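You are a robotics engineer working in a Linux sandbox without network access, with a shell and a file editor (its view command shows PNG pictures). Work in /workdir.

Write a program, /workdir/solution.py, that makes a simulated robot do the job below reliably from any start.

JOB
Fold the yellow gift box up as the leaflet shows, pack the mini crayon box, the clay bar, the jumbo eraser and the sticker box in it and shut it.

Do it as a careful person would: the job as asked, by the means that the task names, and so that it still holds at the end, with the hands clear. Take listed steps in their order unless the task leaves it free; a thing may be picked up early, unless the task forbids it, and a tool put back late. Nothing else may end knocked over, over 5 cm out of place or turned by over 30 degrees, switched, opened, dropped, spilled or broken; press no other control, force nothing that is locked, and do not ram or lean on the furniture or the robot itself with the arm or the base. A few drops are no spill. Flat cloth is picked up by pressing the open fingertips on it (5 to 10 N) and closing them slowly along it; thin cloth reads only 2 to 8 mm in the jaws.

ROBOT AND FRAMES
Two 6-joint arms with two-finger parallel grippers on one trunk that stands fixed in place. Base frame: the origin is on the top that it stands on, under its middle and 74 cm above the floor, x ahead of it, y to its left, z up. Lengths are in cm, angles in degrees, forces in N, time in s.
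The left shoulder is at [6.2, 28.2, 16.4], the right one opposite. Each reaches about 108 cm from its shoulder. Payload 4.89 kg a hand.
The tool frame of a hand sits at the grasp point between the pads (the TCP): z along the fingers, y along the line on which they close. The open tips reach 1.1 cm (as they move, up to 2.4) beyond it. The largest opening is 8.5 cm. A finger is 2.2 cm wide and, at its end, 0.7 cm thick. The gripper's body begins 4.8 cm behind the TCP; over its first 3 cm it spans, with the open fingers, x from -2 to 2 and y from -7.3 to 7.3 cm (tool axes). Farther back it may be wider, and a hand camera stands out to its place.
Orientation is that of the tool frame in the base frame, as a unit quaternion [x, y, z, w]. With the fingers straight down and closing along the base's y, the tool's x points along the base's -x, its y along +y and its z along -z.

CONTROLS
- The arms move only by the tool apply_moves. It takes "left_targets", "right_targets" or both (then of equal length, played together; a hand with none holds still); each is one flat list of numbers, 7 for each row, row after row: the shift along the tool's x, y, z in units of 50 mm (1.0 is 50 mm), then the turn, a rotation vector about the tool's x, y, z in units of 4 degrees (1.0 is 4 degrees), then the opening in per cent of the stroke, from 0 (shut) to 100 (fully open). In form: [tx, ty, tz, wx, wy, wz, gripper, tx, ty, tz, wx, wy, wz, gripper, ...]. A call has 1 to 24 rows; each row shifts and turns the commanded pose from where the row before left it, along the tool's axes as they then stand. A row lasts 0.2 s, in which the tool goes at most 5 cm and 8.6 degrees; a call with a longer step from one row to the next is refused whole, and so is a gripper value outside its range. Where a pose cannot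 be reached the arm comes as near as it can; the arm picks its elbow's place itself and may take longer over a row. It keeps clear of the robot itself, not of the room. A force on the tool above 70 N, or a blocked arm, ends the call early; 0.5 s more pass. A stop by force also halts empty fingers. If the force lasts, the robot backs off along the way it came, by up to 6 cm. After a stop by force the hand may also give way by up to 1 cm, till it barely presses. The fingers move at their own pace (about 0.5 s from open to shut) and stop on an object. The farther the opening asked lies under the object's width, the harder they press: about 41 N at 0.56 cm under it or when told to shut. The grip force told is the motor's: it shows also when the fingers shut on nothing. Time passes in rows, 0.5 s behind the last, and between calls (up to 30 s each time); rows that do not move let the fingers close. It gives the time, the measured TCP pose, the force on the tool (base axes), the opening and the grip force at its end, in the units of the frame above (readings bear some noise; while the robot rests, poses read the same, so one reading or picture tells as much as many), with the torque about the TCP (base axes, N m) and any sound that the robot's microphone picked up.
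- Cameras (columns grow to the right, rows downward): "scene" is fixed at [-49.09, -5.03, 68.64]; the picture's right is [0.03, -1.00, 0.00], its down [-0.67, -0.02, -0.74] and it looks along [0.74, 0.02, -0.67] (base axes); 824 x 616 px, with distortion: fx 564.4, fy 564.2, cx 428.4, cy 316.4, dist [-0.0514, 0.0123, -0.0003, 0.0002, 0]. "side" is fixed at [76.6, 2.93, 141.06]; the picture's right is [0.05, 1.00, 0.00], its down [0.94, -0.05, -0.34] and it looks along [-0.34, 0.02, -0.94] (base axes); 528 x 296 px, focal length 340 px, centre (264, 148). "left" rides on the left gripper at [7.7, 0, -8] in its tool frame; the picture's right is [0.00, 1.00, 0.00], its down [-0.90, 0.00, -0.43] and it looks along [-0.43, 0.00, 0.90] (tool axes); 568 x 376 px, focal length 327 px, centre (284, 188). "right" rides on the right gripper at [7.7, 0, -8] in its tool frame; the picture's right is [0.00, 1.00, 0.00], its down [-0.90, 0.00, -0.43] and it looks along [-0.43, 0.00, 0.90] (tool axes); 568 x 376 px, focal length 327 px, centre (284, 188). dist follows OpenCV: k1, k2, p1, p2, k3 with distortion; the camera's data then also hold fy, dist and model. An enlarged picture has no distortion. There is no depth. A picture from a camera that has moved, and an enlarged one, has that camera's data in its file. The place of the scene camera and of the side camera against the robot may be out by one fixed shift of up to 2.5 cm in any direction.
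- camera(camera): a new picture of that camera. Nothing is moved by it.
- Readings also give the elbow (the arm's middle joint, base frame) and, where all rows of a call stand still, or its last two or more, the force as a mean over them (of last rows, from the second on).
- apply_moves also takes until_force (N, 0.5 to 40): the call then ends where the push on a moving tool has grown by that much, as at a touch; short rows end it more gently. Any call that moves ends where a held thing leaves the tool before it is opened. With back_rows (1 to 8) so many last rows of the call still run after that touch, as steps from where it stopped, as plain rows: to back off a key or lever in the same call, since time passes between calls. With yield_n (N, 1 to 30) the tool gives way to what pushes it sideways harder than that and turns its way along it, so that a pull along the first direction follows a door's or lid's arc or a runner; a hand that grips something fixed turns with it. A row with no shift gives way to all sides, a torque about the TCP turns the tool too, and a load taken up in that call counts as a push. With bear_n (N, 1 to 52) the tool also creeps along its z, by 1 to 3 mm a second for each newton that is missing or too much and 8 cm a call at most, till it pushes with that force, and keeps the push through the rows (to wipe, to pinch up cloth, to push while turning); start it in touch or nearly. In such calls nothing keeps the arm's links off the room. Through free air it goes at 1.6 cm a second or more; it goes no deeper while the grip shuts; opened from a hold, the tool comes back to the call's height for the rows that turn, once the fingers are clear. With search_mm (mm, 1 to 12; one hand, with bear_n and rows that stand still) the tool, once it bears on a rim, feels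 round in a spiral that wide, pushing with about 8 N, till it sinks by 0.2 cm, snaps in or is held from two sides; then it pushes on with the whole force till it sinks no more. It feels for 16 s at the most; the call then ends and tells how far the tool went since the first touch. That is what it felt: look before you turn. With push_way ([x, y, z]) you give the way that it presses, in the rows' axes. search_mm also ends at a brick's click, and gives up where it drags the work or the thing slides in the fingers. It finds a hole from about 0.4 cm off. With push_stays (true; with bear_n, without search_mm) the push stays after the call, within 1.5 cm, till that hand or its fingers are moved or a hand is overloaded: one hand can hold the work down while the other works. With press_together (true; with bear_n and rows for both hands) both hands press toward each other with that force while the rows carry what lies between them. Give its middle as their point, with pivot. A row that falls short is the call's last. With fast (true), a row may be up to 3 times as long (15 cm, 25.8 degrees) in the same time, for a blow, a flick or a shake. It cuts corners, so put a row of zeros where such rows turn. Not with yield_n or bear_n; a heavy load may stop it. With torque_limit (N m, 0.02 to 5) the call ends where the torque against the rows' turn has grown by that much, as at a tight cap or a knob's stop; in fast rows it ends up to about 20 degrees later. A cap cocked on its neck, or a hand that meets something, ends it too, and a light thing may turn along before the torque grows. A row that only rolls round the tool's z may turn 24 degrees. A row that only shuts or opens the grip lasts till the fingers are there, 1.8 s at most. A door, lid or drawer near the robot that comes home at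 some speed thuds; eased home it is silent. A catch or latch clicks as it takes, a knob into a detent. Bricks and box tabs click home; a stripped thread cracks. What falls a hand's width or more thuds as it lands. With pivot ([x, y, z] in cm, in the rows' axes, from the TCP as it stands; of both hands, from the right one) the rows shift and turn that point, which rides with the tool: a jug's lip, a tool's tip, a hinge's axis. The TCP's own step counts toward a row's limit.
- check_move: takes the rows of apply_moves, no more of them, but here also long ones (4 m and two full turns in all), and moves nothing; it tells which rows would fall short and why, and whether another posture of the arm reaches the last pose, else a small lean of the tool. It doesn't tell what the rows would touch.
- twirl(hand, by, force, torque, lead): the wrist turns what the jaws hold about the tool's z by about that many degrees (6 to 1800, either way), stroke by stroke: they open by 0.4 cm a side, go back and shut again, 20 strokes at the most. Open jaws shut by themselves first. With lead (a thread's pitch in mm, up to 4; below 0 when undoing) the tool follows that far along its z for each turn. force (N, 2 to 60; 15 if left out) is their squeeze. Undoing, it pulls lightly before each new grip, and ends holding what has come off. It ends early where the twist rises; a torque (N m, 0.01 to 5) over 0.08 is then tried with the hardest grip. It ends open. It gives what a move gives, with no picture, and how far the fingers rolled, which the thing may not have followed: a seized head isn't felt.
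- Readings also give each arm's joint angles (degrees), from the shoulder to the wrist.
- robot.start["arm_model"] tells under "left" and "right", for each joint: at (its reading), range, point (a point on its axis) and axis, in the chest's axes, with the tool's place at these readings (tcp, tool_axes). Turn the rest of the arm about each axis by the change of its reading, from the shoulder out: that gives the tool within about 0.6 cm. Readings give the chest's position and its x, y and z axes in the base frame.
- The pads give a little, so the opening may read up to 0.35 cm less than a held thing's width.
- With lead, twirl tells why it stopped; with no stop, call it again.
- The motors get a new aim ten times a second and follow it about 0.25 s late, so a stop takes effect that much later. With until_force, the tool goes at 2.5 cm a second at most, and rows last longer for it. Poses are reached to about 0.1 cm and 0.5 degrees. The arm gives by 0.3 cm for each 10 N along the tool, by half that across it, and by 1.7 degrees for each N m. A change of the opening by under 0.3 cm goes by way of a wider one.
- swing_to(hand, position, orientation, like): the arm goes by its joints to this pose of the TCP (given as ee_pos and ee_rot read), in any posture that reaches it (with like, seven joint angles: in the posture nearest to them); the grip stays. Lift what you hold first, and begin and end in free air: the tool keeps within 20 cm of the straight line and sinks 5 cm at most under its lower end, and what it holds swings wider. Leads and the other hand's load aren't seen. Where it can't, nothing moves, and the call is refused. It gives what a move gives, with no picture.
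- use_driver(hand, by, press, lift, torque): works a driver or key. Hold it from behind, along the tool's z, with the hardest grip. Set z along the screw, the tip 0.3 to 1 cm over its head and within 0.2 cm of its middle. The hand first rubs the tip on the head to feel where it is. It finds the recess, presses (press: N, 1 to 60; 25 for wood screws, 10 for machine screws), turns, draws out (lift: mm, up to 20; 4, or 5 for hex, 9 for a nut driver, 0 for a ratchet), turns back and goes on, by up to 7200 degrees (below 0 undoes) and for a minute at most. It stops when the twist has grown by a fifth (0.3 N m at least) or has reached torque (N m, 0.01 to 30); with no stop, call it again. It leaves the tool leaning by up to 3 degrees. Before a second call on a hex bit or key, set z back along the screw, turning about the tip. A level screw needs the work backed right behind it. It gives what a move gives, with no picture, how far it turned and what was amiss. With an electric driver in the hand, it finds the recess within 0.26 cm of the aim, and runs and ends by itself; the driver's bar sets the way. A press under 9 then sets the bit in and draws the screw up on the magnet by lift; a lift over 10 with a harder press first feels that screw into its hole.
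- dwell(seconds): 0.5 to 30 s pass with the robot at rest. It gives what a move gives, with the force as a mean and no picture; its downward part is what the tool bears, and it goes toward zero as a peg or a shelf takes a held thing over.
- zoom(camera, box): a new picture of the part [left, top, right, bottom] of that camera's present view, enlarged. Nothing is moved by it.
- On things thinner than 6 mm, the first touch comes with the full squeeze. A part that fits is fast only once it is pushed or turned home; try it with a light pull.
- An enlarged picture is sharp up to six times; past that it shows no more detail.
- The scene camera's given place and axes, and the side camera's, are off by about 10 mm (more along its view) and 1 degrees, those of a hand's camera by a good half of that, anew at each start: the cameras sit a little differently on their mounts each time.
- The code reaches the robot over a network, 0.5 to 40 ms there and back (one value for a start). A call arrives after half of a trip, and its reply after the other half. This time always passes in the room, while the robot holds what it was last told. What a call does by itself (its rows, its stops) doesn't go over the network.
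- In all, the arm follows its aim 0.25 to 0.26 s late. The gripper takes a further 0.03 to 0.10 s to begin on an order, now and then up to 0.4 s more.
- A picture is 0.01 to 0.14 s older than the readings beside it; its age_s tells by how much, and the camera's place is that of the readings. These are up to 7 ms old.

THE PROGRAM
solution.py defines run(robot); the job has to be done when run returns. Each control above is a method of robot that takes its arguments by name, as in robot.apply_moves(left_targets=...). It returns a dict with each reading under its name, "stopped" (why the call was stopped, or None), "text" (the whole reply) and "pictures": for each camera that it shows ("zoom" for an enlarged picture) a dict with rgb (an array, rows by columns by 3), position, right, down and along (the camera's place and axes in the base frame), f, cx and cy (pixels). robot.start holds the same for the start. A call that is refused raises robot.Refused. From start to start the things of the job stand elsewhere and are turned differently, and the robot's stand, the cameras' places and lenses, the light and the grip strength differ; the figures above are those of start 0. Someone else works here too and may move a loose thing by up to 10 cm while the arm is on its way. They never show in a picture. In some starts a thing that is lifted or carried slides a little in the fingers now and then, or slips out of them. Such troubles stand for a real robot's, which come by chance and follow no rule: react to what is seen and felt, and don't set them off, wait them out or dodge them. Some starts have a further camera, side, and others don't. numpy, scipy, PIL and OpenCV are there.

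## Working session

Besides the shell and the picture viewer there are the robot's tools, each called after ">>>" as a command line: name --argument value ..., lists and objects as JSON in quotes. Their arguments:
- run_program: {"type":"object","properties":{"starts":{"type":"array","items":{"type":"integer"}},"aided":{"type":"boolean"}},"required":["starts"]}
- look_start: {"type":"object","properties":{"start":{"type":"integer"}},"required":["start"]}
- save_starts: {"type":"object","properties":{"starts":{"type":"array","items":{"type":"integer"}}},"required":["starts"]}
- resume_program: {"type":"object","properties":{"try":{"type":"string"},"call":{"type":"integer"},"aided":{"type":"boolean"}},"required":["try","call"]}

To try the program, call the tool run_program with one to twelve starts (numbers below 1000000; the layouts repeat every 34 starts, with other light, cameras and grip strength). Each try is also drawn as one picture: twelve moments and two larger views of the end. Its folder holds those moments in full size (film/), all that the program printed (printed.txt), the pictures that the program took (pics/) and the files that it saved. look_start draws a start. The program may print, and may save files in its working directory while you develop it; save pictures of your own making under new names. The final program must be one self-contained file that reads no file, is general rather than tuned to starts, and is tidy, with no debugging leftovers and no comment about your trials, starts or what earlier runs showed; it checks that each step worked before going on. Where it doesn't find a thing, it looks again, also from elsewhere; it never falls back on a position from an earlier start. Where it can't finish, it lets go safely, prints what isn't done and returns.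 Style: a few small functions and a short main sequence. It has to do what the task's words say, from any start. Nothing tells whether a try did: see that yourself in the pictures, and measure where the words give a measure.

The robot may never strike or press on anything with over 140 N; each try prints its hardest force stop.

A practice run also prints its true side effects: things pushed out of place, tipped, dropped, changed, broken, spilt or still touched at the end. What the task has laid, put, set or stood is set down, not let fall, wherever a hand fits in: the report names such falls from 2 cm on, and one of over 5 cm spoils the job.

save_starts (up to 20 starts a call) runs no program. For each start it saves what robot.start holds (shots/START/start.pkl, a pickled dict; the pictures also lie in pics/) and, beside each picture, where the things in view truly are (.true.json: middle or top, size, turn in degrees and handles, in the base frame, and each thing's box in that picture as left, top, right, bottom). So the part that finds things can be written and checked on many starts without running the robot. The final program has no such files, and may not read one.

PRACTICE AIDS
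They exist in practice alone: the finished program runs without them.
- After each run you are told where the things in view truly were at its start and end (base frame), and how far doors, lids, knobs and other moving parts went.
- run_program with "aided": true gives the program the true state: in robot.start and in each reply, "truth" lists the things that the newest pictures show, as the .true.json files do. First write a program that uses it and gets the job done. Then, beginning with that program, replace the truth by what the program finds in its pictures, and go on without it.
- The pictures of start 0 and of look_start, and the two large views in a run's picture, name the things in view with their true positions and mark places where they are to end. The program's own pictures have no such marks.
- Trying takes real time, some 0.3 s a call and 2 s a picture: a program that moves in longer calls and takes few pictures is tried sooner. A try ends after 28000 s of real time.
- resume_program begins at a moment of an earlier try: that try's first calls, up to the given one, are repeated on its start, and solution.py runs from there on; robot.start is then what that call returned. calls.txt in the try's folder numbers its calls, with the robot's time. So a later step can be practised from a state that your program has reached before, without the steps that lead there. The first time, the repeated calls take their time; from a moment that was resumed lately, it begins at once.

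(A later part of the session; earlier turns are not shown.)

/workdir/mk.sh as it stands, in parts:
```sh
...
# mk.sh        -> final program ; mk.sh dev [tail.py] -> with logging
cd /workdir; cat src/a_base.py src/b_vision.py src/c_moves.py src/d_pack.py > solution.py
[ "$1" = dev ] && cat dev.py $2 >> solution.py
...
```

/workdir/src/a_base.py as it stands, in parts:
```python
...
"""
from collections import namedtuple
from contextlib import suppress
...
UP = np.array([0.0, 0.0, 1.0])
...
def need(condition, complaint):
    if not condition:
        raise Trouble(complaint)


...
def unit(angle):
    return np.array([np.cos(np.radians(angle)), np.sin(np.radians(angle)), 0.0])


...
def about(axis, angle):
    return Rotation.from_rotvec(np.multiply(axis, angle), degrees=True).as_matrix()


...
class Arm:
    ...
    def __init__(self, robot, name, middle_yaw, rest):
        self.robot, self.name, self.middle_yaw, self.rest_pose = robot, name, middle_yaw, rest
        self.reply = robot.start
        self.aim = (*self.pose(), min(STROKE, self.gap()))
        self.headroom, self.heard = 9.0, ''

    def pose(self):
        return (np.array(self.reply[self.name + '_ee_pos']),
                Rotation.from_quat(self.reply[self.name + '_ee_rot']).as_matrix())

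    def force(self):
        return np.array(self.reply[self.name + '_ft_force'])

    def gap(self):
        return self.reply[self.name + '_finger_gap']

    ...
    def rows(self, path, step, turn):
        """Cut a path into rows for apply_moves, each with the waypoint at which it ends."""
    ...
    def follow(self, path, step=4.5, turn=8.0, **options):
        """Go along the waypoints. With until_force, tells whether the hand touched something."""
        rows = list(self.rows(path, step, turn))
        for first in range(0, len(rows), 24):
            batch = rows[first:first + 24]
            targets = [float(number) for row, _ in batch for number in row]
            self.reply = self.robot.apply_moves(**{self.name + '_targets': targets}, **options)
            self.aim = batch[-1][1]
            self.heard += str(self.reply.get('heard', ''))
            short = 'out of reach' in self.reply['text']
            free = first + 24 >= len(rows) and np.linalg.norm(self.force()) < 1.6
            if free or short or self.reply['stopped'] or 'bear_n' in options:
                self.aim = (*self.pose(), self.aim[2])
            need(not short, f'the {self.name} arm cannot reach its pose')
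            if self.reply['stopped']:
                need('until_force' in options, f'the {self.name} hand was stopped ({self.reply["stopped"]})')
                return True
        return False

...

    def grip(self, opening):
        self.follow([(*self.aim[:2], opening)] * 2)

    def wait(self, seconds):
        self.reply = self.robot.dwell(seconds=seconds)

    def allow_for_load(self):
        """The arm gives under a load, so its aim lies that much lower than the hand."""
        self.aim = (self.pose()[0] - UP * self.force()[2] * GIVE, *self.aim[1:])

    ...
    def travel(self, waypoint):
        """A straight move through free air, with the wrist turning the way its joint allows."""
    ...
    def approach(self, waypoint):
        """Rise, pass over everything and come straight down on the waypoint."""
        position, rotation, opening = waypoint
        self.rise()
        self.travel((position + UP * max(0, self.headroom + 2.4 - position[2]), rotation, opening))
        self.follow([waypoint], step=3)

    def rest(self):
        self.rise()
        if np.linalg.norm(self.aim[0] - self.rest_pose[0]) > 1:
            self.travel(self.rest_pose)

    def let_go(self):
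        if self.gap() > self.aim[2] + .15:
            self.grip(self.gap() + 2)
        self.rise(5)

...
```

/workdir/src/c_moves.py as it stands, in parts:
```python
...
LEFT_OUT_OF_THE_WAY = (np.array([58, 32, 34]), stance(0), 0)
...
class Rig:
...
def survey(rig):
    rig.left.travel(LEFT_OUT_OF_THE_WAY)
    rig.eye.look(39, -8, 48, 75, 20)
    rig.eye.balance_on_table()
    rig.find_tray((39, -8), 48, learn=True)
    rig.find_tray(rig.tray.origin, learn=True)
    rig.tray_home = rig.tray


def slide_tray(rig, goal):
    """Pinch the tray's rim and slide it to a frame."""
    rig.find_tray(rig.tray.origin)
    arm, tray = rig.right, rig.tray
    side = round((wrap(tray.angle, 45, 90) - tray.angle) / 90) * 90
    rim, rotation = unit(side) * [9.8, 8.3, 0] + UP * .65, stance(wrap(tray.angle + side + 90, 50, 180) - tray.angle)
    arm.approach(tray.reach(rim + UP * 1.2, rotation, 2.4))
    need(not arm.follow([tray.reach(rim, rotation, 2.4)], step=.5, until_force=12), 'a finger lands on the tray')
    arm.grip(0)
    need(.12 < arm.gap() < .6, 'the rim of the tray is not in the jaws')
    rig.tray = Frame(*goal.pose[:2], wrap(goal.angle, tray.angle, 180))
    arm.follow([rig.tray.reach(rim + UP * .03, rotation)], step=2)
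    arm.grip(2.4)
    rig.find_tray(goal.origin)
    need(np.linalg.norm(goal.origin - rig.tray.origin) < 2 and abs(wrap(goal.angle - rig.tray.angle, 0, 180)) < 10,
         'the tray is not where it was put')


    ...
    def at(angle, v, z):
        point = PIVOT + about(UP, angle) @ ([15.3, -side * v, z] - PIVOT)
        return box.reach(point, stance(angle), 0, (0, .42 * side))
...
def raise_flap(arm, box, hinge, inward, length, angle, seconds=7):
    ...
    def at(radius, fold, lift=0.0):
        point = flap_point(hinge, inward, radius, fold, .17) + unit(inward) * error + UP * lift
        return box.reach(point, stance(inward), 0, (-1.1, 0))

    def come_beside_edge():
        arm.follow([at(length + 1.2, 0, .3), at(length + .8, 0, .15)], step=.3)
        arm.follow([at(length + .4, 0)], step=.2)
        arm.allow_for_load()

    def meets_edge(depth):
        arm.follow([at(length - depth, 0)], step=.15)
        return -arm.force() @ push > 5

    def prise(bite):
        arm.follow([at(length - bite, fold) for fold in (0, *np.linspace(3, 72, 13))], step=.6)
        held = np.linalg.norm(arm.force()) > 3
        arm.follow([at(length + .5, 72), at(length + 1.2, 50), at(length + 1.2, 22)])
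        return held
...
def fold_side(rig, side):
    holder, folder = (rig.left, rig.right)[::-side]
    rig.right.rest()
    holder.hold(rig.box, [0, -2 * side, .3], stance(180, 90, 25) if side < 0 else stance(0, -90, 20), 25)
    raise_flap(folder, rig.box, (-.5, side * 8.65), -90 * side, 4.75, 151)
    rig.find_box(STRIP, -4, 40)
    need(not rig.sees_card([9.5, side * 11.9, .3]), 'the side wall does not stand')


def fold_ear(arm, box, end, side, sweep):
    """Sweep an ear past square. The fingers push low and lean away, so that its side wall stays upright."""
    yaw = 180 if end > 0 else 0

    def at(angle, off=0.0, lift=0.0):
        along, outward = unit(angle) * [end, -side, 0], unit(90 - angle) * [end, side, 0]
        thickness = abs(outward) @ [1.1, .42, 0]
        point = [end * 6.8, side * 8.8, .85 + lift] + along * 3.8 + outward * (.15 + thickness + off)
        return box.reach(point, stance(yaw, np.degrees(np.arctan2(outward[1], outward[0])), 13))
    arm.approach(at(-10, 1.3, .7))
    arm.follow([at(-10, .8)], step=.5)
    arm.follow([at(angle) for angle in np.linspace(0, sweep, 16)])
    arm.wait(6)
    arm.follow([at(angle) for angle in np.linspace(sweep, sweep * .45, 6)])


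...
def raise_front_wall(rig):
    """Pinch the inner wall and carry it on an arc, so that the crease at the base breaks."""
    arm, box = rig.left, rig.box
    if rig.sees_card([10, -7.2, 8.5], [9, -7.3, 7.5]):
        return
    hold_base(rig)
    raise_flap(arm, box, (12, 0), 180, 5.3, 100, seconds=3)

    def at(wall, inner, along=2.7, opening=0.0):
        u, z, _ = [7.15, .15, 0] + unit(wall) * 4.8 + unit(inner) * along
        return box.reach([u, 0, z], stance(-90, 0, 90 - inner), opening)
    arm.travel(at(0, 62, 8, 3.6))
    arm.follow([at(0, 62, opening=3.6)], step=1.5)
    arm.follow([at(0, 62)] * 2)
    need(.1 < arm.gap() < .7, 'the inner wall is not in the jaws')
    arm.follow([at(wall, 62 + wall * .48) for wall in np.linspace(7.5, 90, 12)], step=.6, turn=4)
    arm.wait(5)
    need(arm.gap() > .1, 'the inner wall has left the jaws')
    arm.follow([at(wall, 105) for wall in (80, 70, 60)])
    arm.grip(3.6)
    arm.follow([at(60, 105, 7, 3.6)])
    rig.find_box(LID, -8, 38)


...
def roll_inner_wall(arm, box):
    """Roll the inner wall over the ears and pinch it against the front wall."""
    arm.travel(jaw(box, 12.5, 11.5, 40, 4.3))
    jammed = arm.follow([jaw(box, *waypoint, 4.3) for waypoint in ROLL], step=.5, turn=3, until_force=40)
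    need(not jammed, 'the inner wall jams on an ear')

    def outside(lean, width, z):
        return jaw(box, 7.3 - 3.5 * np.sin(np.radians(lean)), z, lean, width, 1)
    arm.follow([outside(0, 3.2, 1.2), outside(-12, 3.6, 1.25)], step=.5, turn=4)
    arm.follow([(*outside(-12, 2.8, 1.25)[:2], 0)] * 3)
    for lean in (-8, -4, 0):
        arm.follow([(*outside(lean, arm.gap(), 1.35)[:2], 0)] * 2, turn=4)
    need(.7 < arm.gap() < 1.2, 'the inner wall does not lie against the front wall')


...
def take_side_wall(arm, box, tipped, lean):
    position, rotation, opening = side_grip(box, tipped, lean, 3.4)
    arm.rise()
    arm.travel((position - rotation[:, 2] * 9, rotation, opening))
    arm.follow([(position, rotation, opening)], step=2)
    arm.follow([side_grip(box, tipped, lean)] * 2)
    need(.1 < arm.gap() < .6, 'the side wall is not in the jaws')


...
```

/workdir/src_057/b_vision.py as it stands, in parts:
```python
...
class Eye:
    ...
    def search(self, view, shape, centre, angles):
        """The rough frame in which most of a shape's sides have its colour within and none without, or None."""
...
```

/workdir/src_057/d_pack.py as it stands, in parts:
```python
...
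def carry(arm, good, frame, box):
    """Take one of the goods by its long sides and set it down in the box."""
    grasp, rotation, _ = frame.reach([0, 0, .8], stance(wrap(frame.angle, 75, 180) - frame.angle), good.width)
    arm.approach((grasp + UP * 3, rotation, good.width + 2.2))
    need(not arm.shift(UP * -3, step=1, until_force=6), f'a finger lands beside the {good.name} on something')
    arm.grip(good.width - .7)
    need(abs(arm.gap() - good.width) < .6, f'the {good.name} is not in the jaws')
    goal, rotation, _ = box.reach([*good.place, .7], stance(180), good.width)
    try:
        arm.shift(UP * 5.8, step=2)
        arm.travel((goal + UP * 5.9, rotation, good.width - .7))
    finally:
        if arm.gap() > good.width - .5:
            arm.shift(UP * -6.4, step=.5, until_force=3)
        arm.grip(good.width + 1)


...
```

```bash
cd /workdir && cp -r src src_063 && python - <<'P'
import re
def sub(f,a,b,n=1):
    s=open(f).read(); assert s.count(a)>=1,(f,a); open(f,'w').write(s.replace(a,b) if n==0 else s.replace(a,b,n))
A,C,D='src/a_base.py','src/c_moves.py','src/d_pack.py'
sub(A,"from collections import namedtuple","import re\nfrom collections import namedtuple")
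sub(A,"self.headroom, self.heard = 9.0, ''","self.headroom, self.heard, self.holding = 9.0, '', False")
sub(A,"""            if self.reply['stopped']:
                need(""","""            if 'left the tool' in str(self.reply['stopped']) and not self.holding:  # card slid off a finger
                done = first + int(re.search(r'row (\\d+)', self.reply['stopped'])[1])
                return self.follow([waypoint for _, waypoint in rows[done:]], step, turn, **options)
            if self.reply['stopped']:
                need(""")
sub(A,"""    def grip(self, opening):
        self.follow([(*self.aim[:2], opening)] * 2)
""","""    def grip(self, opening):
        self.holding = False
        self.follow([(*self.aim[:2], opening)] * 2)

    def check_hold(self, name, thinnest, thickest):
        self.holding = thinnest < self.gap() < thickest
        need(self.holding, f'the {name} is not in the jaws')
""")
sub(A,"""    def rest(self):""","""    def turn_elbow_up(self):
        \"\"\"An arm that faces backwards with its elbow down stands up, turns about its foot and bends forwards.\"\"\"
        side, facing = 1 if self.name == 'left' else -1, self.reply[self.name + '_joint angles'][0]
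        for turn, shoulder, elbow in ((facing, -25, 50), (0, -25, 50), (0, 0, 90)) if facing < -80 else ():
            up, ahead, _ = 42.5 * unit(shoulder) + 39.2 * unit(shoulder + elbow)
            position = [6, side * 42, up - 7.8] + about(UP, -side * turn) @ [ahead + 10, -side * 13.4, 0]
            self.reply = self.robot.swing_to(hand=self.name, position=position.tolist(), orientation=[0, 1, 0, 0],
                                             like=[turn, shoulder, 0, elbow, shoulder + elbow, 90, turn])
            self.aim = (*self.pose(), self.aim[2])

    def rest(self):""")
sub(A,"""    def let_go(self):
""","""    def let_go(self):
        self.holding = False
""")
sub(C,"""    rig.left.travel(LEFT_OUT_OF_THE_WAY)
""","""    rig.left.turn_elbow_up()
    rig.left.travel(LEFT_OUT_OF_THE_WAY)
    rig.right.turn_elbow_up()
""")
sub(C,"    need(.12 < arm.gap() < .6, 'the rim of the tray is not in the jaws')","    arm.check_hold('rim of the tray', .12, .6)")
sub(C,"    need(.1 < arm.gap() < .7, 'the inner wall is not in the jaws')","    arm.check_hold('inner wall', .1, .7)")
sub(C,"    need(arm.gap() > .1, 'the inner wall has left the jaws')","    arm.check_hold('inner wall', .1, 1)")
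sub(C,"    need(.1 < arm.gap() < .6, 'the side wall is not in the jaws')","    arm.check_hold('side wall', .1, .6)")
sub(D,"    need(abs(arm.gap() - good.width) < .6, f'the {good.name} is not in the jaws')","    arm.check_hold(good.name, good.width - .6, good.width + .6)")
sub(C,"""        arm.follow([at(length + 1.2, 0, .3), at(length + .8, 0, .15)], step=.3)
        arm.follow([at(length + .4, 0)], step=.2)
        arm.allow_for_load()
""","""        arm.follow([at(length + 1.2, 0, .4), at(length + .8, 0, .25)], step=.3)
        arm.follow([at(length + .4, 0, .12)], step=.2)
        arm.allow_for_load()
""")
sub(C,"arm.follow([at(length - depth, 0)], step=.15)","arm.follow([at(length - depth, 0, .11)], step=.15)")
sub(C,"""        arm.follow([at(length - bite, fold) for fold in (0, *np.linspace(3, 72, 13))], step=.6)
        held = np.linalg.norm(arm.force()) > 3""","""        arm.follow([at(length - bite, 0, .11)]
                   + [at(length - bite, fold) for fold in (.2, *np.linspace(3, 72, 13))], step=.6)
        held = np.linalg.norm(arm.force()) > 2.2""")
sub(C,"4.75, 151)","4.75, 158)")
sub(C,"""    arm.approach(at(-10, 1.3, .7))
    arm.follow([at(-10, .8)], step=.5)
    arm.follow([at(angle) for angle in np.linspace(0, sweep, 16)])""","""    arm.approach(at(-18, 1.3, .7))
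    arm.follow([at(-18, .8)], step=.5)
    arm.follow([at(angle) for angle in np.linspace(-9, sweep, 17)])""")
sub(C,"""    for lean in (-8, -4, 0):
        arm.follow([(*outside(lean, arm.gap(), 1.35)[:2], 0)] * 2, turn=4)
""","""    for lean, z in ((-8, 1.35), (-4, 1.35), (0, 1.35), (-4, 1.5), (0, 1.6), (-4, 1.7), (0, 1.7), (-4, 1.8), (0, 1.8)):
        arm.follow([(*outside(lean, arm.gap(), z)[:2], 0)] * 2, turn=4)
        if lean == 0 and arm.gap() < 1.2:
            break
""")
P
./mk.sh dev
```

```text
(no output)
```

>>> run_program --starts '[104,108,135,114,121,28,102,103,105,106,107,110]' --aided true

```text
start 104: the program ran to its end; ended at 807 s after 430 calls; force stops 0; side effects: none; picture: runs/064_start104/film.png
truly, at the start (base frame, cm): yellow gift box middle [15.7, 20.4, 0.2], turned 168.0 degrees; mini crayon box middle [39.6, -6.3, 1.3], turned 81.0 degrees; yellow gift box inside top [15.7, 20.2, 0.3], turned 168.0 degrees; clay bar middle [41.0, 2.6, 1.3], turned 81.0 degrees; jumbo eraser middle [47.2, -7.5, 1.2], turned 81.0 degrees; sticker box middle [48.6, 1.4, 1.3], turned 81.0 degrees; blue goods tray middle [44.0, -2.4, 0.6], turned 81.0 degrees; yellow gift box left lid wing middle [21.7, -0.1, 0.2], turned to 0.0 degrees (shut 90.0, open 0.0); yellow gift box left back ear middle [24.6, 8.9, 0.2], turned to 0.0 degrees (shut 90.0, open 0.0)
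truly, at the end (base frame, cm): yellow gift box middle [20.3, 11.3, 0.2], turned 60.0 degrees; mini crayon box middle [18.9, 15.2, 1.2], turned -121.0 degrees; yellow gift box inside top [20.2, 11.4, 0.3], turned 60.0 degrees; clay bar middle [15.8, 10.2, 1.2], turned -121.0 degrees; jumbo eraser middle [24.3, 12.7, 1.1], turned -121.0 degrees; sticker box middle [21.3, 7.6, 1.2], turned -121.0 degrees; blue goods tray middle [44.2, -2.3, 0.6], turned 80.0 degrees; yellow gift box right side middle [24.7, 18.8, 2.6], turned to 89.8 degrees (shut 90.0, open 0.0); yellow gift box right lid wing middle [24.0, 18.5, 3.1], turned to 94.4 degrees (shut 90.0, open 0.0); yellow gift box right front ear middle [29.1, 12.8, 2.6], turned to 89.6 degrees (shut 90.0, open 0.0); yellow gift box wall top middle [26.2, 7.8, 4.9], turned to 93.1 degrees (shut 90.0, open 0.0); yellow gift box left front ear middle [23.3, 2.9, 2.5], turned to 89.6 degrees (shut 90.0, open 0.0); yellow gift box right back ear middle [17.4, 19.9, 2.6], turned to 89.4 degrees (shut 90.0, open 0.0); yellow gift box lid flap middle [25.5, 8.2, 3.0], turned to 86.9 degrees (shut 90.0, open 0.0); yellow gift box front wall middle [26.5, 7.7, 2.6], turned to 89.4 degrees (shut 90.0, open 0.0); yellow gift box inner wall middle [25.9, 8.0, 2.6], turned to 86.1 degrees (shut 90.0, open 0.0)
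truly, parts that move: yellow gift box left lid wing turns from 90 (shut) to 0 (open) degrees: 0 at the start, 0 to 158.3 on the way, 92.5 at the end; yellow gift box left back ear turns from 90 (shut) to 0 (open) degrees: 0 at the start, -53.9 to 152.4 on the way, 89.4 at the end; yellow gift box left side turns from 90 (shut) to 0 (open) degrees: 0 at the start, 0 to 153.3 on the way, 90.1 at the end; yellow gift box left front ear turns from 90 (shut) to 0 (open) degrees: -0 at the start, -53.9 to 143 on the way, 89.6 at the end; yellow gift box back wall turns from 90 (shut) to 0 (open) degrees: -0 at the start, -0.8 to 87.4 on the way, 87.4 at the end; yellow gift box lid turns from 90 (shut) to 0 (open) degrees: 0 at the start, -0.2 to 92.7 on the way, 92.7 at the end; yellow gift box lid flap turns from 90 (shut) to 0 (open) degrees: 0 at the start, 0 to 101.2 on the way, 86.9 at the end; yellow gift box front wall turns from 90 (shut) to 0 (open) degrees: -0 at the start, -0.1 to 90.6 on the way, 89.4 at the end
The box is folded, packed and shut.

start 108: the program ran to its end; ended at 766 s after 425 calls; force stops 0; side effects: none; picture: runs/064_start108/film.png
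truly, at the start (base frame, cm): yellow gift box middle [7.2, 17.1, 0.2], turned 149.0 degrees; mini crayon box middle [28.3, -3.9, 1.3], turned 134.0 degrees; yellow gift box inside top [7.1, 16.9, 0.3], turned 149.0 degrees; clay bar middle [22.0, 2.6, 1.3], turned 134.0 degrees; jumbo eraser middle [33.8, 1.4, 1.2], turned 134.0 degrees; sticker box middle [27.6, 7.9, 1.3], turned 134.0 degrees; blue goods tray middle [27.8, 1.9, 0.6], turned 134.0 degrees; yellow gift box left front ear middle [21.7, 19.8, 0.2], turned to -0.0 degrees (shut 90.0, open 0.0); yellow gift box left side middle [16.7, 11.4, 0.2], turned to 0.0 degrees (shut 90.0, open 0.0)
truly, at the end (base frame, cm): yellow gift box middle [7.2, 18.7, 0.2], turned 59.0 degrees; mini crayon box middle [6.1, 22.6, 1.2], turned -121.0 degrees; yellow gift box inside top [7.1, 18.8, 0.3], turned 59.0 degrees; clay bar middle [2.7, 17.5, 1.2], turned -121.0 degrees; jumbo eraser middle [11.3, 20.1, 1.1], turned -121.0 degrees; sticker box middle [8.1, 14.9, 1.2], turned -121.0 degrees; blue goods tray middle [28.3, 1.9, 0.6], turned 133.0 degrees; yellow gift box right side middle [11.6, 26.2, 2.6], turned to 89.8 degrees (shut 90.0, open 0.0); yellow gift box right lid wing middle [11.0, 25.9, 3.1], turned to 92.5 degrees (shut 90.0, open 0.0); yellow gift box wall top middle [13.1, 15.2, 5.0], turned to 89.2 degrees (shut 90.0, open 0.0); yellow gift box front wall middle [13.4, 15.1, 2.6], turned to 89.4 degrees (shut 90.0, open 0.0); yellow gift box inner wall middle [12.8, 15.4, 2.6], turned to 89.9 degrees (shut 90.0, open 0.0); yellow gift box lid flap middle [12.4, 15.7, 2.8], turned to 86.4 degrees (shut 90.0, open 0.0); yellow gift box lid middle [6.6, 19.1, 4.9], turned to 93.2 degrees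 (shut 90.0, open 0.0); yellow gift box left front ear middle [10.2, 10.3, 2.5], turned to 89.6 degrees (shut 90.0, open 0.0); yellow gift box right back ear middle [4.3, 27.3, 2.6], turned to 89.4 degrees (shut 90.0, open 0.0)
truly, parts that move: yellow gift box left front ear turns from 90 (shut) to 0 (open) degrees: -0 at the start, -46 to 146 on the way, 89.6 at the end; yellow gift box left side turns from 90 (shut) to 0 (open) degrees: 0 at the start, 0 to 151.1 on the way, 90.2 at the end; yellow gift box left back ear turns from 90 (shut) to 0 (open) degrees: 0 at the start, -46 to 153.5 on the way, 89.4 at the end; yellow gift box front wall turns from 90 (shut) to 0 (open) degrees: -0 at the start, -0.1 to 90.6 on the way, 89.4 at the end; yellow gift box left lid wing turns from 90 (shut) to 0 (open) degrees: 0 at the start, 0 to 157.5 on the way, 92.1 at the end; yellow gift box wall top turns from 90 (shut) to 0 (open) degrees: -0 at the start, -0 to 97.5 on the way, 89.2 at the end; yellow gift box back wall turns from 90 (shut) to 0 (open) degrees: -0 at the start, -2.2 to 87.4 on the way, 87.4 at the end; yellow gift box inner wall turns from 90 (shut) to 0 (open) degrees: 0 at the start, -3.9 to 111.6 on the way, 89.9 at the end
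The box is folded, packed and shut.

start 135: the program ran to its end; ended at 774 s after 427 calls; force stops 0; side effects: none; picture: runs/064_start135/film.png
truly, at the start (base frame, cm): yellow gift box middle [6.9, 19.4, 0.2], turned 129.0 degrees; mini crayon box middle [26.7, 0.4, 1.3], turned -68.0 degrees; yellow gift box inside top [6.8, 19.3, 0.3], turned 129.0 degrees; clay bar middle [30.1, -7.9, 1.3], turned -68.0 degrees; jumbo eraser middle [19.5, -2.5, 1.2], turned -68.0 degrees; sticker box middle [23.0, -10.8, 1.3], turned -68.0 degrees
truly, at the end (base frame, cm): yellow gift box middle [9.0, 17.4, 0.2], turned 60.0 degrees; mini crayon box middle [7.5, 21.3, 1.2], turned 60.0 degrees; yellow gift box inside top [8.8, 17.5, 0.3], turned 60.0 degrees; clay bar middle [4.5, 16.1, 1.2], turned 60.0 degrees; jumbo eraser middle [12.8, 18.9, 1.1], turned 60.0 degrees; sticker box middle [9.8, 13.7, 1.2], turned 60.0 degrees; blue goods tray middle [25.1, -5.1, 0.6], turned -68.0 degrees; yellow gift box right side middle [13.3, 24.9, 2.6], turned to 90.0 degrees (shut 90.0, open 0.0); yellow gift box right lid wing middle [12.7, 24.7, 3.2], turned to 91.9 degrees (shut 90.0, open 0.0); yellow gift box wall top middle [14.9, 14.0, 4.9], turned to 94.6 degrees (shut 90.0, open 0.0); yellow gift box front wall middle [15.2, 13.8, 2.6], turned to 89.4 degrees (shut 90.0, open 0.0); yellow gift box lid flap middle [14.2, 14.4, 3.0], turned to 87.1 degrees (shut 90.0, open 0.0); yellow gift box inner wall middle [14.6, 14.2, 2.5], turned to 84.5 degrees (shut 90.0, open 0.0); yellow gift box lid middle [8.4, 17.8, 5.0], turned to 92.5 degrees (shut 90.0, open 0.0); yellow gift box right back ear middle [6.0, 26.0, 2.5], turned to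 89.4 degrees (shut 90.0, open 0.0); yellow gift box left front ear middle [12.0, 9.0, 2.5], turned to 89.6 degrees (shut 90.0, open 0.0)
truly, parts that move: yellow gift box left side turns from 90 (shut) to 0 (open) degrees: 0 at the start, 0 to 153.6 on the way, 90.5 at the end; yellow gift box left front ear turns from 90 (shut) to 0 (open) degrees: -0 at the start, -55.1 to 141.3 on the way, 89.6 at the end; yellow gift box left back ear turns from 90 (shut) to 0 (open) degrees: 0 at the start, -55 to 152.3 on the way, 89.4 at the end; yellow gift box left lid wing turns from 90 (shut) to 0 (open) degrees: 0 at the start, 0 to 157.5 on the way, 92.1 at the end; yellow gift box front wall turns from 90 (shut) to 0 (open) degrees: -0 at the start, -0.1 to 90.6 on the way, 89.4 at the end; yellow gift box wall top turns from 90 (shut) to 0 (open) degrees: -0 at the start, -0 to 97.9 on the way, 94.6 at the end; yellow gift box back wall turns from 90 (shut) to 0 (open) degrees: -0 at the start, -1.3 to 87.3 on the way, 87.3 at the end; yellow gift box inner wall turns from 90 (shut) to 0 (open) degrees: 0 at the start, -2.1 to 109.1 on the way, 84.5 at the end
Trouble: the left hand did not come to bear on the card.
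The box is folded, packed and shut.

start 114: the program ran to its end; ended at 758 s after 426 calls; force stops 0; side effects: none; picture: runs/064_start114/film.png
truly, at the start (base frame, cm): yellow gift box middle [22.7, 19.2, 0.2], turned 127.0 degrees; mini crayon box middle [46.3, -16.7, 1.3], turned -128.0 degrees; yellow gift box inside top [22.6, 19.1, 0.3], turned 127.0 degrees; clay bar middle [40.7, -23.8, 1.3], turned -128.0 degrees; jumbo eraser middle [40.2, -12.0, 1.2], turned -128.0 degrees; sticker box middle [34.7, -19.0, 1.3], turned -128.0 degrees; blue goods tray middle [40.6, -18.0, 0.6], turned -128.0 degrees; yellow gift box left front ear middle [37.2, 16.2, 0.2], turned to -0.0 degrees (shut 90.0, open 0.0); yellow gift box inner wall middle [34.8, 28.2, 0.2], turned to -0.0 degrees (shut 90.0, open 0.0); yellow gift box wall top middle [32.6, 26.6, 0.2], turned to -0.0 degrees (shut 90.0, open 0.0); yellow gift box front wall middle [30.4, 24.9, 0.2], turned to -0.0 degrees (shut 90.0, open 0.0); yellow gift box left side middle [29.4, 10.3, 0.2], turned to 0.0 degrees (shut 90.0, open 0.0)
truly, at the end (base frame, cm): yellow gift box middle [23.8, 9.1, 0.2], turned 60.0 degrees; mini crayon box middle [22.4, 12.8, 1.2], turned -120.0 degrees; yellow gift box inside top [23.6, 9.1, 0.3], turned 60.0 degrees; clay bar middle [19.6, 7.8, 1.2], turned -120.0 degrees; jumbo eraser middle [27.8, 10.6, 1.1], turned -120.0 degrees; sticker box middle [24.7, 5.2, 1.2], turned -120.0 degrees; blue goods tray middle [40.3, -17.2, 0.6], turned -128.0 degrees; yellow gift box right side middle [28.0, 16.6, 2.6], turned to 89.6 degrees (shut 90.0, open 0.0); yellow gift box right lid wing middle [27.4, 16.4, 3.1], turned to 90.4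 degrees (shut 90.0, open 0.0); yellow gift box right front ear middle [32.5, 10.7, 2.6], turned to 89.6 degrees (shut 90.0, open 0.0); yellow gift box left front ear middle [26.9, 0.7, 2.5], turned to 89.6 degrees (shut 90.0, open 0.0); yellow gift box wall top middle [29.7, 5.7, 4.9], turned to 93.2 degrees (shut 90.0, open 0.0); yellow gift box right back ear middle [20.8, 17.6, 2.6], turned to 89.4 degrees (shut 90.0, open 0.0); yellow gift box front wall middle [30.0, 5.5, 2.6], turned to 89.4 degrees (shut 90.0, open 0.0); yellow gift box inner wall middle [29.4, 5.9, 2.6], turned to 85.9 degrees (shut 90.0, open 0.0); yellow gift box lid flap middle [29.0, 6.1, 2.9], turned to 86.4 degrees (shut 90.0, open 0.0)
truly, parts that move: yellow gift box left front ear turns from 90 (shut) to 0 (open) degrees: -0 at the start, -31.6 to 141.7 on the way, 89.6 at the end; yellow gift box inner wall turns from 90 (shut) to 0 (open) degrees: -0 at the start, -2.3 to 109.9 on the way, 85.9 at the end; yellow gift box wall top turns from 90 (shut) to 0 (open) degrees: -0 at the start, -0 to 97.8 on the way, 93.2 at the end; yellow gift box front wall turns from 90 (shut) to 0 (open) degrees: -0 at the start, -0.1 to 90.6 on the way, 89.4 at the end; yellow gift box left side turns from 90 (shut) to 0 (open) degrees: 0 at the start, 0 to 147.6 on the way, 90.1 at the end; yellow gift box left back ear turns from 90 (shut) to 0 (open) degrees: 0 at the start, -31.6 to 154.9 on the way, 89.4 at the end; yellow gift box left lid wing turns from 90 (shut) to 0 (open) degrees: 0 at the start, 0 to 162.5 on the way, 95.1 at the end; yellow gift box back wall turns from 90 (shut) to 0 (open) degrees: -0 at the start, -1.3 to 87.4 on the way, 87.4 at the end
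Trouble: the left hand did not come to bear on the card.
The box is folded, packed and shut.

start 121: the program ran to its end; ended at 755 s after 426 calls; force stops 0; side effects: none; picture: runs/064_start121/film.png
truly, at the start (base frame, cm): yellow gift box middle [21.2, 7.2, 0.2], turned 100.0 degrees; mini crayon box middle [57.4, -4.0, 1.3], turned -68.0 degrees; yellow gift box inside top [21.0, 7.1, 0.3], turned 100.0 degrees; clay bar middle [60.8, -12.3, 1.3], turned -68.0 degrees; jumbo eraser middle [50.2, -6.9, 1.2], turned -68.0 degrees; sticker box middle [53.7, -15.2, 1.3], turned -68.0 degrees; blue goods tray middle [55.6, -9.5, 0.6], turned -68.0 degrees; yellow gift box inner wall middle [35.9, 9.9, 0.2], turned to 0.0 degrees (shut 90.0, open 0.0); yellow gift box wall top middle [33.3, 9.4, 0.2], turned to -0.0 degrees (shut 90.0, open 0.0); yellow gift box front wall middle [30.6, 8.9, 0.2], turned to -0.0 degrees (shut 90.0, open 0.0); yellow gift box right front ear middle [28.8, 19.8, 0.2], turned to -0.0 degrees (shut 90.0, open 0.0); yellow gift box left front ear middle [32.8, -1.9, 0.2], turned to -0.0 degrees (shut 90.0, open 0.0)
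truly, at the end (base frame, cm): yellow gift box middle [23.9, 8.8, 0.2], turned 60.0 degrees; mini crayon box middle [22.7, 12.8, 1.2], turned 61.0 degrees; yellow gift box inside top [23.8, 8.9, 0.3], turned 60.0 degrees; clay bar middle [19.8, 7.6, 1.2], turned 60.0 degrees; jumbo eraser middle [27.9, 10.5, 1.1], turned 61.0 degrees; sticker box middle [25.2, 5.2, 1.2], turned 61.0 degrees; yellow gift box right side middle [28.3, 16.4, 2.6], turned to 89.2 degrees (shut 90.0, open 0.0); yellow gift box right lid wing middle [27.6, 16.1, 3.1], turned to 92.2 degrees (shut 90.0, open 0.0); blue goods tray middle [55.7, -9.4, 0.6], turned -67.0 degrees; yellow gift box right front ear middle [32.7, 10.4, 2.6], turned to 89.6 degrees (shut 90.0, open 0.0); yellow gift box left front ear middle [27.0, 0.5, 2.6], turned to 89.6 degrees (shut 90.0, open 0.0); yellow gift box wall top middle [29.9, 5.4, 5.0], turned to 81.1 degrees (shut 90.0, open 0.0); yellow gift box right back ear middle [21.0, 17.4, 2.6], turned to 89.5 degrees (shut 90.0, open 0.0); yellow gift box front wall middle [30.2, 5.3, 2.6], turned to 89.5 degrees (shut 90.0, open 0.0); yellow gift box inner wall middle [29.6, 5.6, 2.7], turned to 97.9 degrees (shut 90.0, open 0.0); yellow gift box lid flap middle [29.2, 5.8, 3.0], turned to 87.0 degrees (shut 90.0, open 0.0)
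truly, parts that move: yellow gift box inner wall turns from 90 (shut) to 0 (open) degrees: 0 at the start, 0 to 124.7 on the way, 97.9 at the end; yellow gift box wall top turns from 90 (shut) to 0 (open) degrees: -0 at the start, -0 to 81.5 on the way, 81.1 at the end; yellow gift box front wall turns from 90 (shut) to 0 (open) degrees: -0 at the start, -0 to 90.6 on the way, 89.5 at the end; yellow gift box right front ear turns from 90 (shut) to 0 (open) degrees: -0 at the start, -59.7 to 144 on the way, 89.6 at the end; yellow gift box left front ear turns from 90 (shut) to 0 (open) degrees: -0 at the start, -51.2 to 137 on the way, 89.6 at the end; yellow gift box left side turns from 90 (shut) to 0 (open) degrees: 0 at the start, 0 to 152.5 on the way, 90 at the end; yellow gift box left back ear turns from 90 (shut) to 0 (open) degrees: 0 at the start, -51.2 to 155.3 on the way, 89.4 at the end; yellow gift box back wall turns from 90 (shut) to 0 (open) degrees: -0 at the start, -0.9 to 87.4 on the way, 87.4 at the end
The box is folded, packed and shut.

start 28: the program ran to its end; ended at 794 s after 433 calls; force stops 0; side effects: none; picture: runs/064_start28/film.png
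truly, at the start (base frame, cm): yellow gift box middle [13.5, 19.2, 0.2], turned 143.0 degrees; mini crayon box middle [45.1, -0.7, 1.3], turned -98.0 degrees; yellow gift box inside top [13.4, 19.1, 0.3], turned 143.0 degrees; clay bar middle [43.9, -9.6, 1.3], turned -98.0 degrees; jumbo eraser middle [37.5, 0.3, 1.2], turned -98.0 degrees; sticker box middle [36.3, -8.6, 1.3], turned -98.0 degrees; blue goods tray middle [40.9, -4.7, 0.6], turned -98.0 degrees; yellow gift box left side middle [22.4, 12.6, 0.2], turned to 0.0 degrees (shut 90.0, open 0.0); yellow gift box left back ear middle [16.7, 5.0, 0.2], turned to 0.0 degrees (shut 90.0, open 0.0); yellow gift box left front ear middle [28.2, 20.4, 0.2], turned to -0.0 degrees (shut 90.0, open 0.0); yellow gift box left lid wing middle [10.2, -1.9, 0.2], turned to 0.0 degrees (shut 90.0, open 0.0)
truly, at the end (base frame, cm): yellow gift box middle [20.2, 11.0, 0.2], turned 59.0 degrees; mini crayon box middle [19.1, 14.6, 1.2], turned 59.0 degrees; yellow gift box inside top [20.1, 11.0, 0.3], turned 59.0 degrees; blue goods tray middle [40.9, -4.6, 0.6], turned -98.0 degrees; yellow gift box right side middle [24.6, 18.4, 2.6], turned to 90.0 degrees (shut 90.0, open 0.0); yellow gift box right lid wing middle [24.1, 18.2, 3.3], turned to 90.0 degrees (shut 90.0, open 0.0); yellow gift box right front ear middle [29.0, 12.4, 2.6], turned to 89.6 degrees (shut 90.0, open 0.0); yellow gift box wall top middle [26.1, 7.5, 4.9], turned to 91.9 degrees (shut 90.0, open 0.0); yellow gift box right back ear middle [17.4, 19.6, 2.5], turned to 89.4 degrees (shut 90.0, open 0.0); yellow gift box left front ear middle [23.2, 2.6, 2.6], turned to 89.6 degrees (shut 90.0, open 0.0); yellow gift box lid flap middle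 [25.4, 7.9, 3.2], turned to 87.7 degrees (shut 90.0, open 0.0); yellow gift box front wall middle [26.4, 7.3, 2.6], turned to 89.4 degrees (shut 90.0, open 0.0); yellow gift box inner wall middle [25.8, 7.7, 2.6], turned to 87.2 degrees (shut 90.0, open 0.0); yellow gift box lid middle [19.6, 11.3, 5.1], turned to 91.7 degrees (shut 90.0, open 0.0); yellow gift box back wall middle [14.0, 14.7, 2.6], turned to 87.3 degrees (shut 90.0, open 0.0); yellow gift box left side middle [15.8, 3.5, 2.6], turned to 90.0 degrees (shut 90.0, open 0.0)
truly, parts that move: yellow gift box left side turns from 90 (shut) to 0 (open) degrees: 0 at the start, 0 to 146.7 on the way, 90 at the end; yellow gift box left back ear turns from 90 (shut) to 0 (open) degrees: 0 at the start, -27.9 to 155 on the way, 89.4 at the end; yellow gift box left front ear turns from 90 (shut) to 0 (open) degrees: -0 at the start, -27.9 to 140.7 on the way, 89.6 at the end; yellow gift box left lid wing turns from 90 (shut) to 0 (open) degrees: 0 at the start, 0 to 157.7 on the way, 92.2 at the end; yellow gift box front wall turns from 90 (shut) to 0 (open) degrees: -0 at the start, -0.1 to 90.6 on the way, 89.4 at the end; yellow gift box back wall turns from 90 (shut) to 0 (open) degrees: -0 at the start, -0.9 to 87.3 on the way, 87.3 at the end; yellow gift box wall top turns from 90 (shut) to 0 (open) degrees: -0 at the start, -0.4 to 97.9 on the way, 91.9 at the end; yellow gift box inner wall turns from 90 (shut) to 0 (open) degrees: -0 at the start, -2.8 to 109.5 on the way, 87.2 at the end
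The box is folded, packed and shut.

start 102: the program ran to its end; ended at 754 s after 430 calls; force stops 0; side effects: none; picture: runs/064_start102/film.png
truly, at the start (base frame, cm): yellow gift box middle [23.7, 21.0, 0.2], turned 111.0 degrees; mini crayon box middle [53.6, -15.7, 1.3], turned -178.0 degrees; yellow gift box inside top [23.5, 21.0, 0.3], turned 111.0 degrees; clay bar middle [44.6, -16.0, 1.3], turned -178.0 degrees; jumbo eraser middle [53.3, -8.0, 1.2], turned -178.0 degrees; sticker box middle [44.3, -8.3, 1.3], turned -178.0 degrees; blue goods tray middle [48.9, -12.2, 0.6], turned -178.0 degrees; yellow gift box inner wall middle [37.7, 26.3, 0.2], turned to -0.0 degrees (shut 90.0, open 0.0); yellow gift box wall top middle [35.2, 25.4, 0.2], turned to -0.0 degrees (shut 90.0, open 0.0); yellow gift box left front ear middle [36.7, 14.1, 0.2], turned to -0.0 degrees (shut 90.0, open 0.0); yellow gift box front wall middle [32.6, 24.4, 0.2], turned to -0.0 degrees (shut 90.0, open 0.0)
truly, at the end (base frame, cm): yellow gift box middle [24.0, 8.8, 0.2], turned 60.0 degrees; mini crayon box middle [22.4, 12.8, 1.2], turned -121.0 degrees; yellow gift box inside top [23.8, 8.9, 0.3], turned 60.0 degrees; clay bar middle [19.3, 7.7, 1.2], turned -120.0 degrees; jumbo eraser middle [28.2, 10.2, 1.1], turned -120.0 degrees; sticker box middle [25.1, 4.8, 1.2], turned -121.0 degrees; blue goods tray middle [48.9, -11.7, 0.6], turned -178.0 degrees; yellow gift box right side middle [28.3, 16.4, 2.6], turned to 89.2 degrees (shut 90.0, open 0.0); yellow gift box right lid wing middle [27.7, 16.1, 3.1], turned to 92.0 degrees (shut 90.0, open 0.0); yellow gift box right front ear middle [32.8, 10.4, 2.6], turned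 to 89.6 degrees (shut 90.0, open 0.0); yellow gift box left front ear middle [27.1, 0.5, 2.5], turned to 89.6 degrees (shut 90.0, open 0.0); yellow gift box wall top middle [29.9, 5.4, 5.0], turned to 82.0 degrees (shut 90.0, open 0.0); yellow gift box right back ear middle [21.1, 17.4, 2.6], turned to 89.5 degrees (shut 90.0, open 0.0); yellow gift box front wall middle [30.2, 5.2, 2.6], turned to 89.5 degrees (shut 90.0, open 0.0); yellow gift box inner wall middle [29.6, 5.6, 2.7], turned to 97.1 degrees (shut 90.0, open 0.0); yellow gift box lid flap middle [29.2, 5.8, 3.0], turned to 86.8 degrees (shut 90.0, open 0.0)
truly, parts that move: yellow gift box inner wall turns from 90 (shut) to 0 (open) degrees: -0 at the start, -0 to 123.9 on the way, 97.1 at the end; yellow gift box wall top turns from 90 (shut) to 0 (open) degrees: -0 at the start, -0 to 82.3 on the way, 82 at the end; yellow gift box left front ear turns from 90 (shut) to 0 (open) degrees: -0 at the start, -40.9 to 141.5 on the way, 89.6 at the end; yellow gift box front wall turns from 90 (shut) to 0 (open) degrees: -0 at the start, -0.1 to 90.6 on the way, 89.5 at the end; yellow gift box right front ear turns from 90 (shut) to 0 (open) degrees: -0 at the start, -41.9 to 141.7 on the way, 89.6 at the end; yellow gift box left side turns from 90 (shut) to 0 (open) degrees: 0 at the start, 0 to 149.8 on the way, 90.2 at the end; yellow gift box left back ear turns from 90 (shut) to 0 (open) degrees: 0 at the start, -40.8 to 152.2 on the way, 89.4 at the end; yellow gift box left lid wing turns from 90 (shut) to 0 (open) degrees: 0 at the start, 0 to 157.1 on the way, 92.1 at the end
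The box is folded, packed and shut.

start 103: the program ran to its end; ended at 741 s after 419 calls; force stops 0; side effects: none; picture: runs/064_start103/film.png
truly, at the start (base frame, cm): yellow gift box middle [13.9, 26.8, 0.2], turned 130.0 degrees; mini crayon box middle [36.3, -7.2, 1.3], turned 11.0 degrees; yellow gift box inside top [13.8, 26.7, 0.3], turned 130.0 degrees; clay bar middle [45.1, -5.4, 1.3], turned 11.0 degrees; jumbo eraser middle [37.7, -14.7, 1.2], turned 11.0 degrees; sticker box middle [46.6, -13.0, 1.3], turned 11.0 degrees; blue goods tray middle [41.4, -9.9, 0.6], turned 11.0 degrees
truly, at the end (base frame, cm): yellow gift box middle [22.2, 10.1, 0.2], turned 60.0 degrees; mini crayon box middle [21.0, 14.0, 1.2], turned 61.0 degrees; yellow gift box inside top [22.0, 10.1, 0.3], turned 60.0 degrees; clay bar middle [18.1, 8.7, 1.2], turned 61.0 degrees; jumbo eraser middle [26.2, 11.6, 1.1], turned 60.0 degrees; sticker box middle [23.1, 6.6, 1.2], turned 62.0 degrees; blue goods tray middle [41.2, -9.5, 0.6], turned 11.0 degrees; yellow gift box right side middle [26.5, 17.6, 2.6], turned to 89.2 degrees (shut 90.0, open 0.0); yellow gift box right lid wing middle [25.9, 17.4, 3.1], turned to 89.4 degrees (shut 90.0, open 0.0); yellow gift box right front ear middle [31.0, 11.7, 2.6], turned to 89.6 degrees (shut 90.0, open 0.0); yellow gift box left front ear middle [25.3, 1.7, 2.6], turned to 89.6 degrees (shut 90.0, open 0.0); yellow gift box wall top middle [28.1, 6.7, 5.0], turned to 83.9 degrees (shut 90.0, open 0.0); yellow gift box lid middle [21.6, 10.4, 4.9], turned to 92.8 degrees (shut 90.0, open 0.0); yellow gift box front wall middle [28.4, 6.5, 2.6], turned to 89.4 degrees (shut 90.0, open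 0.0); yellow gift box lid flap middle [27.4, 7.1, 3.0], turned to 86.8 degrees (shut 90.0, open 0.0); yellow gift box inner wall middle [27.8, 6.9, 2.7], turned to 95.2 degrees (shut 90.0, open 0.0)
truly, parts that move: yellow gift box left side turns from 90 (shut) to 0 (open) degrees: 0 at the start, 0 to 153.4 on the way, 89.9 at the end; yellow gift box left front ear turns from 90 (shut) to 0 (open) degrees: -0 at the start, -54.5 to 141.1 on the way, 89.6 at the end; yellow gift box left back ear turns from 90 (shut) to 0 (open) degrees: 0 at the start, -54.5 to 153.9 on the way, 89.4 at the end; yellow gift box left lid wing turns from 90 (shut) to 0 (open) degrees: 0 at the start, 0 to 157.4 on the way, 92.1 at the end; yellow gift box back wall turns from 90 (shut) to 0 (open) degrees: -0 at the start, -1.5 to 87.4 on the way, 87.4 at the end; yellow gift box lid turns from 90 (shut) to 0 (open) degrees: -0 at the start, -0.3 to 92.8 on the way, 92.8 at the end; yellow gift box front wall turns from 90 (shut) to 0 (open) degrees: -0 at the start, -0.1 to 90.7 on the way, 89.4 at the end; yellow gift box wall top turns from 90 (shut) to 0 (open) degrees: -0 at the start, -0 to 84.3 on the way, 83.9 at the end
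The box is folded, packed and shut.

start 105: the program ran to its end; ended at 735 s after 418 calls; force stops 0; side effects: none; picture: runs/064_start105/film.png
truly, at the start (base frame, cm): yellow gift box middle [12.2, 18.9, 0.2], turned 118.0 degrees; mini crayon box middle [27.3, 4.7, 1.3], turned 14.0 degrees; yellow gift box inside top [12.1, 18.8, 0.3], turned 118.0 degrees; clay bar middle [36.0, 7.0, 1.3], turned 14.0 degrees; jumbo eraser middle [29.2, -2.7, 1.2], turned 14.0 degrees; sticker box middle [37.9, -0.5, 1.3], turned 14.0 degrees; blue goods tray middle [32.6, 2.3, 0.6], turned 14.0 degrees; yellow gift box inner wall middle [25.5, 26.0, 0.2], turned to 0.0 degrees (shut 90.0, open 0.0); yellow gift box wall top middle [23.1, 24.7, 0.2], turned to -0.0 degrees (shut 90.0, open 0.0); yellow gift box right front ear middle [15.6, 33.2, 0.2], turned to -0.0 degrees (shut 90.0, open 0.0); yellow gift box front wall middle [20.7, 23.4, 0.2], turned to -0.0 degrees (shut 90.0, open 0.0)
truly, at the end (base frame, cm): yellow gift box middle [10.7, 16.3, 0.2], turned 60.0 degrees; mini crayon box middle [9.2, 20.3, 1.2], turned 61.0 degrees; yellow gift box inside top [10.5, 16.4, 0.3], turned 60.0 degrees; clay bar middle [6.6, 14.9, 1.2], turned 61.0 degrees; jumbo eraser middle [14.5, 17.9, 1.1], turned 60.0 degrees; sticker box middle [11.5, 12.7, 1.2], turned 61.0 degrees; blue goods tray middle [33.3, 1.9, 0.6], turned 15.0 degrees; yellow gift box right front ear middle [19.4, 18.0, 2.6], turned to 89.6 degrees (shut 90.0, open 0.0); yellow gift box right side middle [14.9, 23.9, 2.6], turned to 89.2 degrees (shut 90.0, open 0.0); yellow gift box right lid wing middle [14.3, 23.6, 3.2], turned to 92.8 degrees (shut 90.0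, open 0.0); yellow gift box wall top middle [16.6, 12.9, 5.0], turned to 82.4 degrees (shut 90.0, open 0.0); yellow gift box front wall middle [16.9, 12.8, 2.6], turned to 89.4 degrees (shut 90.0, open 0.0); yellow gift box lid flap middle [15.9, 13.3, 3.1], turned to 87.3 degrees (shut 90.0, open 0.0); yellow gift box inner wall middle [16.3, 13.1, 2.7], turned to 96.6 degrees (shut 90.0, open 0.0); yellow gift box lid middle [10.0, 16.7, 5.0], turned to 92.2 degrees (shut 90.0, open 0.0); yellow gift box right back ear middle [7.6, 24.9, 2.6], turned to 89.4 degrees (shut 90.0, open 0.0)
truly, parts that move: yellow gift box inner wall turns from 90 (shut) to 0 (open) degrees: 0 at the start, 0 to 125.1 on the way, 96.6 at the end; yellow gift box wall top turns from 90 (shut) to 0 (open) degrees: -0 at the start, -0 to 82.8 on the way, 82.4 at the end; yellow gift box right front ear turns from 90 (shut) to 0 (open) degrees: -0 at the start, -45.7 to 146.1 on the way, 89.6 at the end; yellow gift box front wall turns from 90 (shut) to 0 (open) degrees: -0 at the start, -0 to 90.6 on the way, 89.4 at the end; yellow gift box left front ear turns from 90 (shut) to 0 (open) degrees: -0 at the start, -49.5 to 140.1 on the way, 89.6 at the end; yellow gift box left side turns from 90 (shut) to 0 (open) degrees: 0 at the start, 0 to 152 on the way, 89.9 at the end; yellow gift box left back ear turns from 90 (shut) to 0 (open) degrees: 0 at the start, -49.5 to 151.6 on the way, 89.4 at the end; yellow gift box back wall turns from 90 (shut) to 0 (open) degrees: -0 at the start, -1.1 to 87.3 on the way, 87.3 at the end
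The box is folded, packed and shut.

start 106: the program ran to its end; ended at 760 s after 428 calls; force stops 0; side effects: none; picture: runs/064_start106/film.png
truly, at the start (base frame, cm): yellow gift box middle [12.1, 16.3, 0.2], turned 169.0 degrees; mini crayon box middle [25.4, -14.0, 1.3], turned 62.0 degrees; yellow gift box inside top [12.1, 16.2, 0.3], turned 169.0 degrees; clay bar middle [29.7, -6.1, 1.3], turned 62.0 degrees; jumbo eraser middle [32.2, -17.7, 1.2], turned 62.0 degrees; sticker box middle [36.5, -9.8, 1.3], turned 62.0 degrees; blue goods tray middle [30.8, -11.8, 0.6], turned 62.0 degrees; yellow gift box left front ear middle [24.8, 23.9, 0.2], turned to -0.0 degrees (shut 90.0, open 0.0); yellow gift box left side middle [23.0, 14.3, 0.2], turned to 0.0 degrees (shut 90.0, open 0.0)
truly, at the end (base frame, cm): yellow gift box middle [18.3, 12.2, 0.2], turned 60.0 degrees; mini crayon box middle [17.0, 16.1, 1.2], turned 60.0 degrees; clay bar middle [14.0, 10.9, 1.2], turned 60.0 degrees; jumbo eraser middle [22.4, 13.7, 1.1], turned 60.0 degrees; sticker box middle [19.2, 8.4, 1.2], turned 60.0 degrees; blue goods tray middle [31.1, -11.8, 0.6], turned 62.0 degrees; yellow gift box right side middle [22.6, 19.7, 2.6], turned to 90.0 degrees (shut 90.0, open 0.0); yellow gift box right front ear middle [27.1, 13.8, 2.6], turned to 89.6 degrees (shut 90.0, open 0.0); yellow gift box wall top middle [24.2, 8.8, 5.0], turned to 88.8 degrees (shut 90.0, open 0.0); yellow gift box front wall middle [24.5, 8.6, 2.6], turned to 89.4 degrees (shut 90.0, open 0.0); yellow gift box lid flap middle [23.5, 9.2, 2.9], turned to 86.5 degrees (shut 90.0, open 0.0); yellow gift box inner wall middle [23.9, 9.0, 2.6], turned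 to 90.4 degrees (shut 90.0, open 0.0); yellow gift box lid middle [17.7, 12.6, 4.9], turned to 93.1 degrees (shut 90.0, open 0.0); yellow gift box left front ear middle [21.4, 3.9, 2.5], turned to 89.6 degrees (shut 90.0, open 0.0); yellow gift box back wall middle [12.0, 15.9, 2.6], turned to 87.4 degrees (shut 90.0, open 0.0); yellow gift box left side middle [14.0, 4.7, 2.6], turned to 90.3 degrees (shut 90.0, open 0.0)
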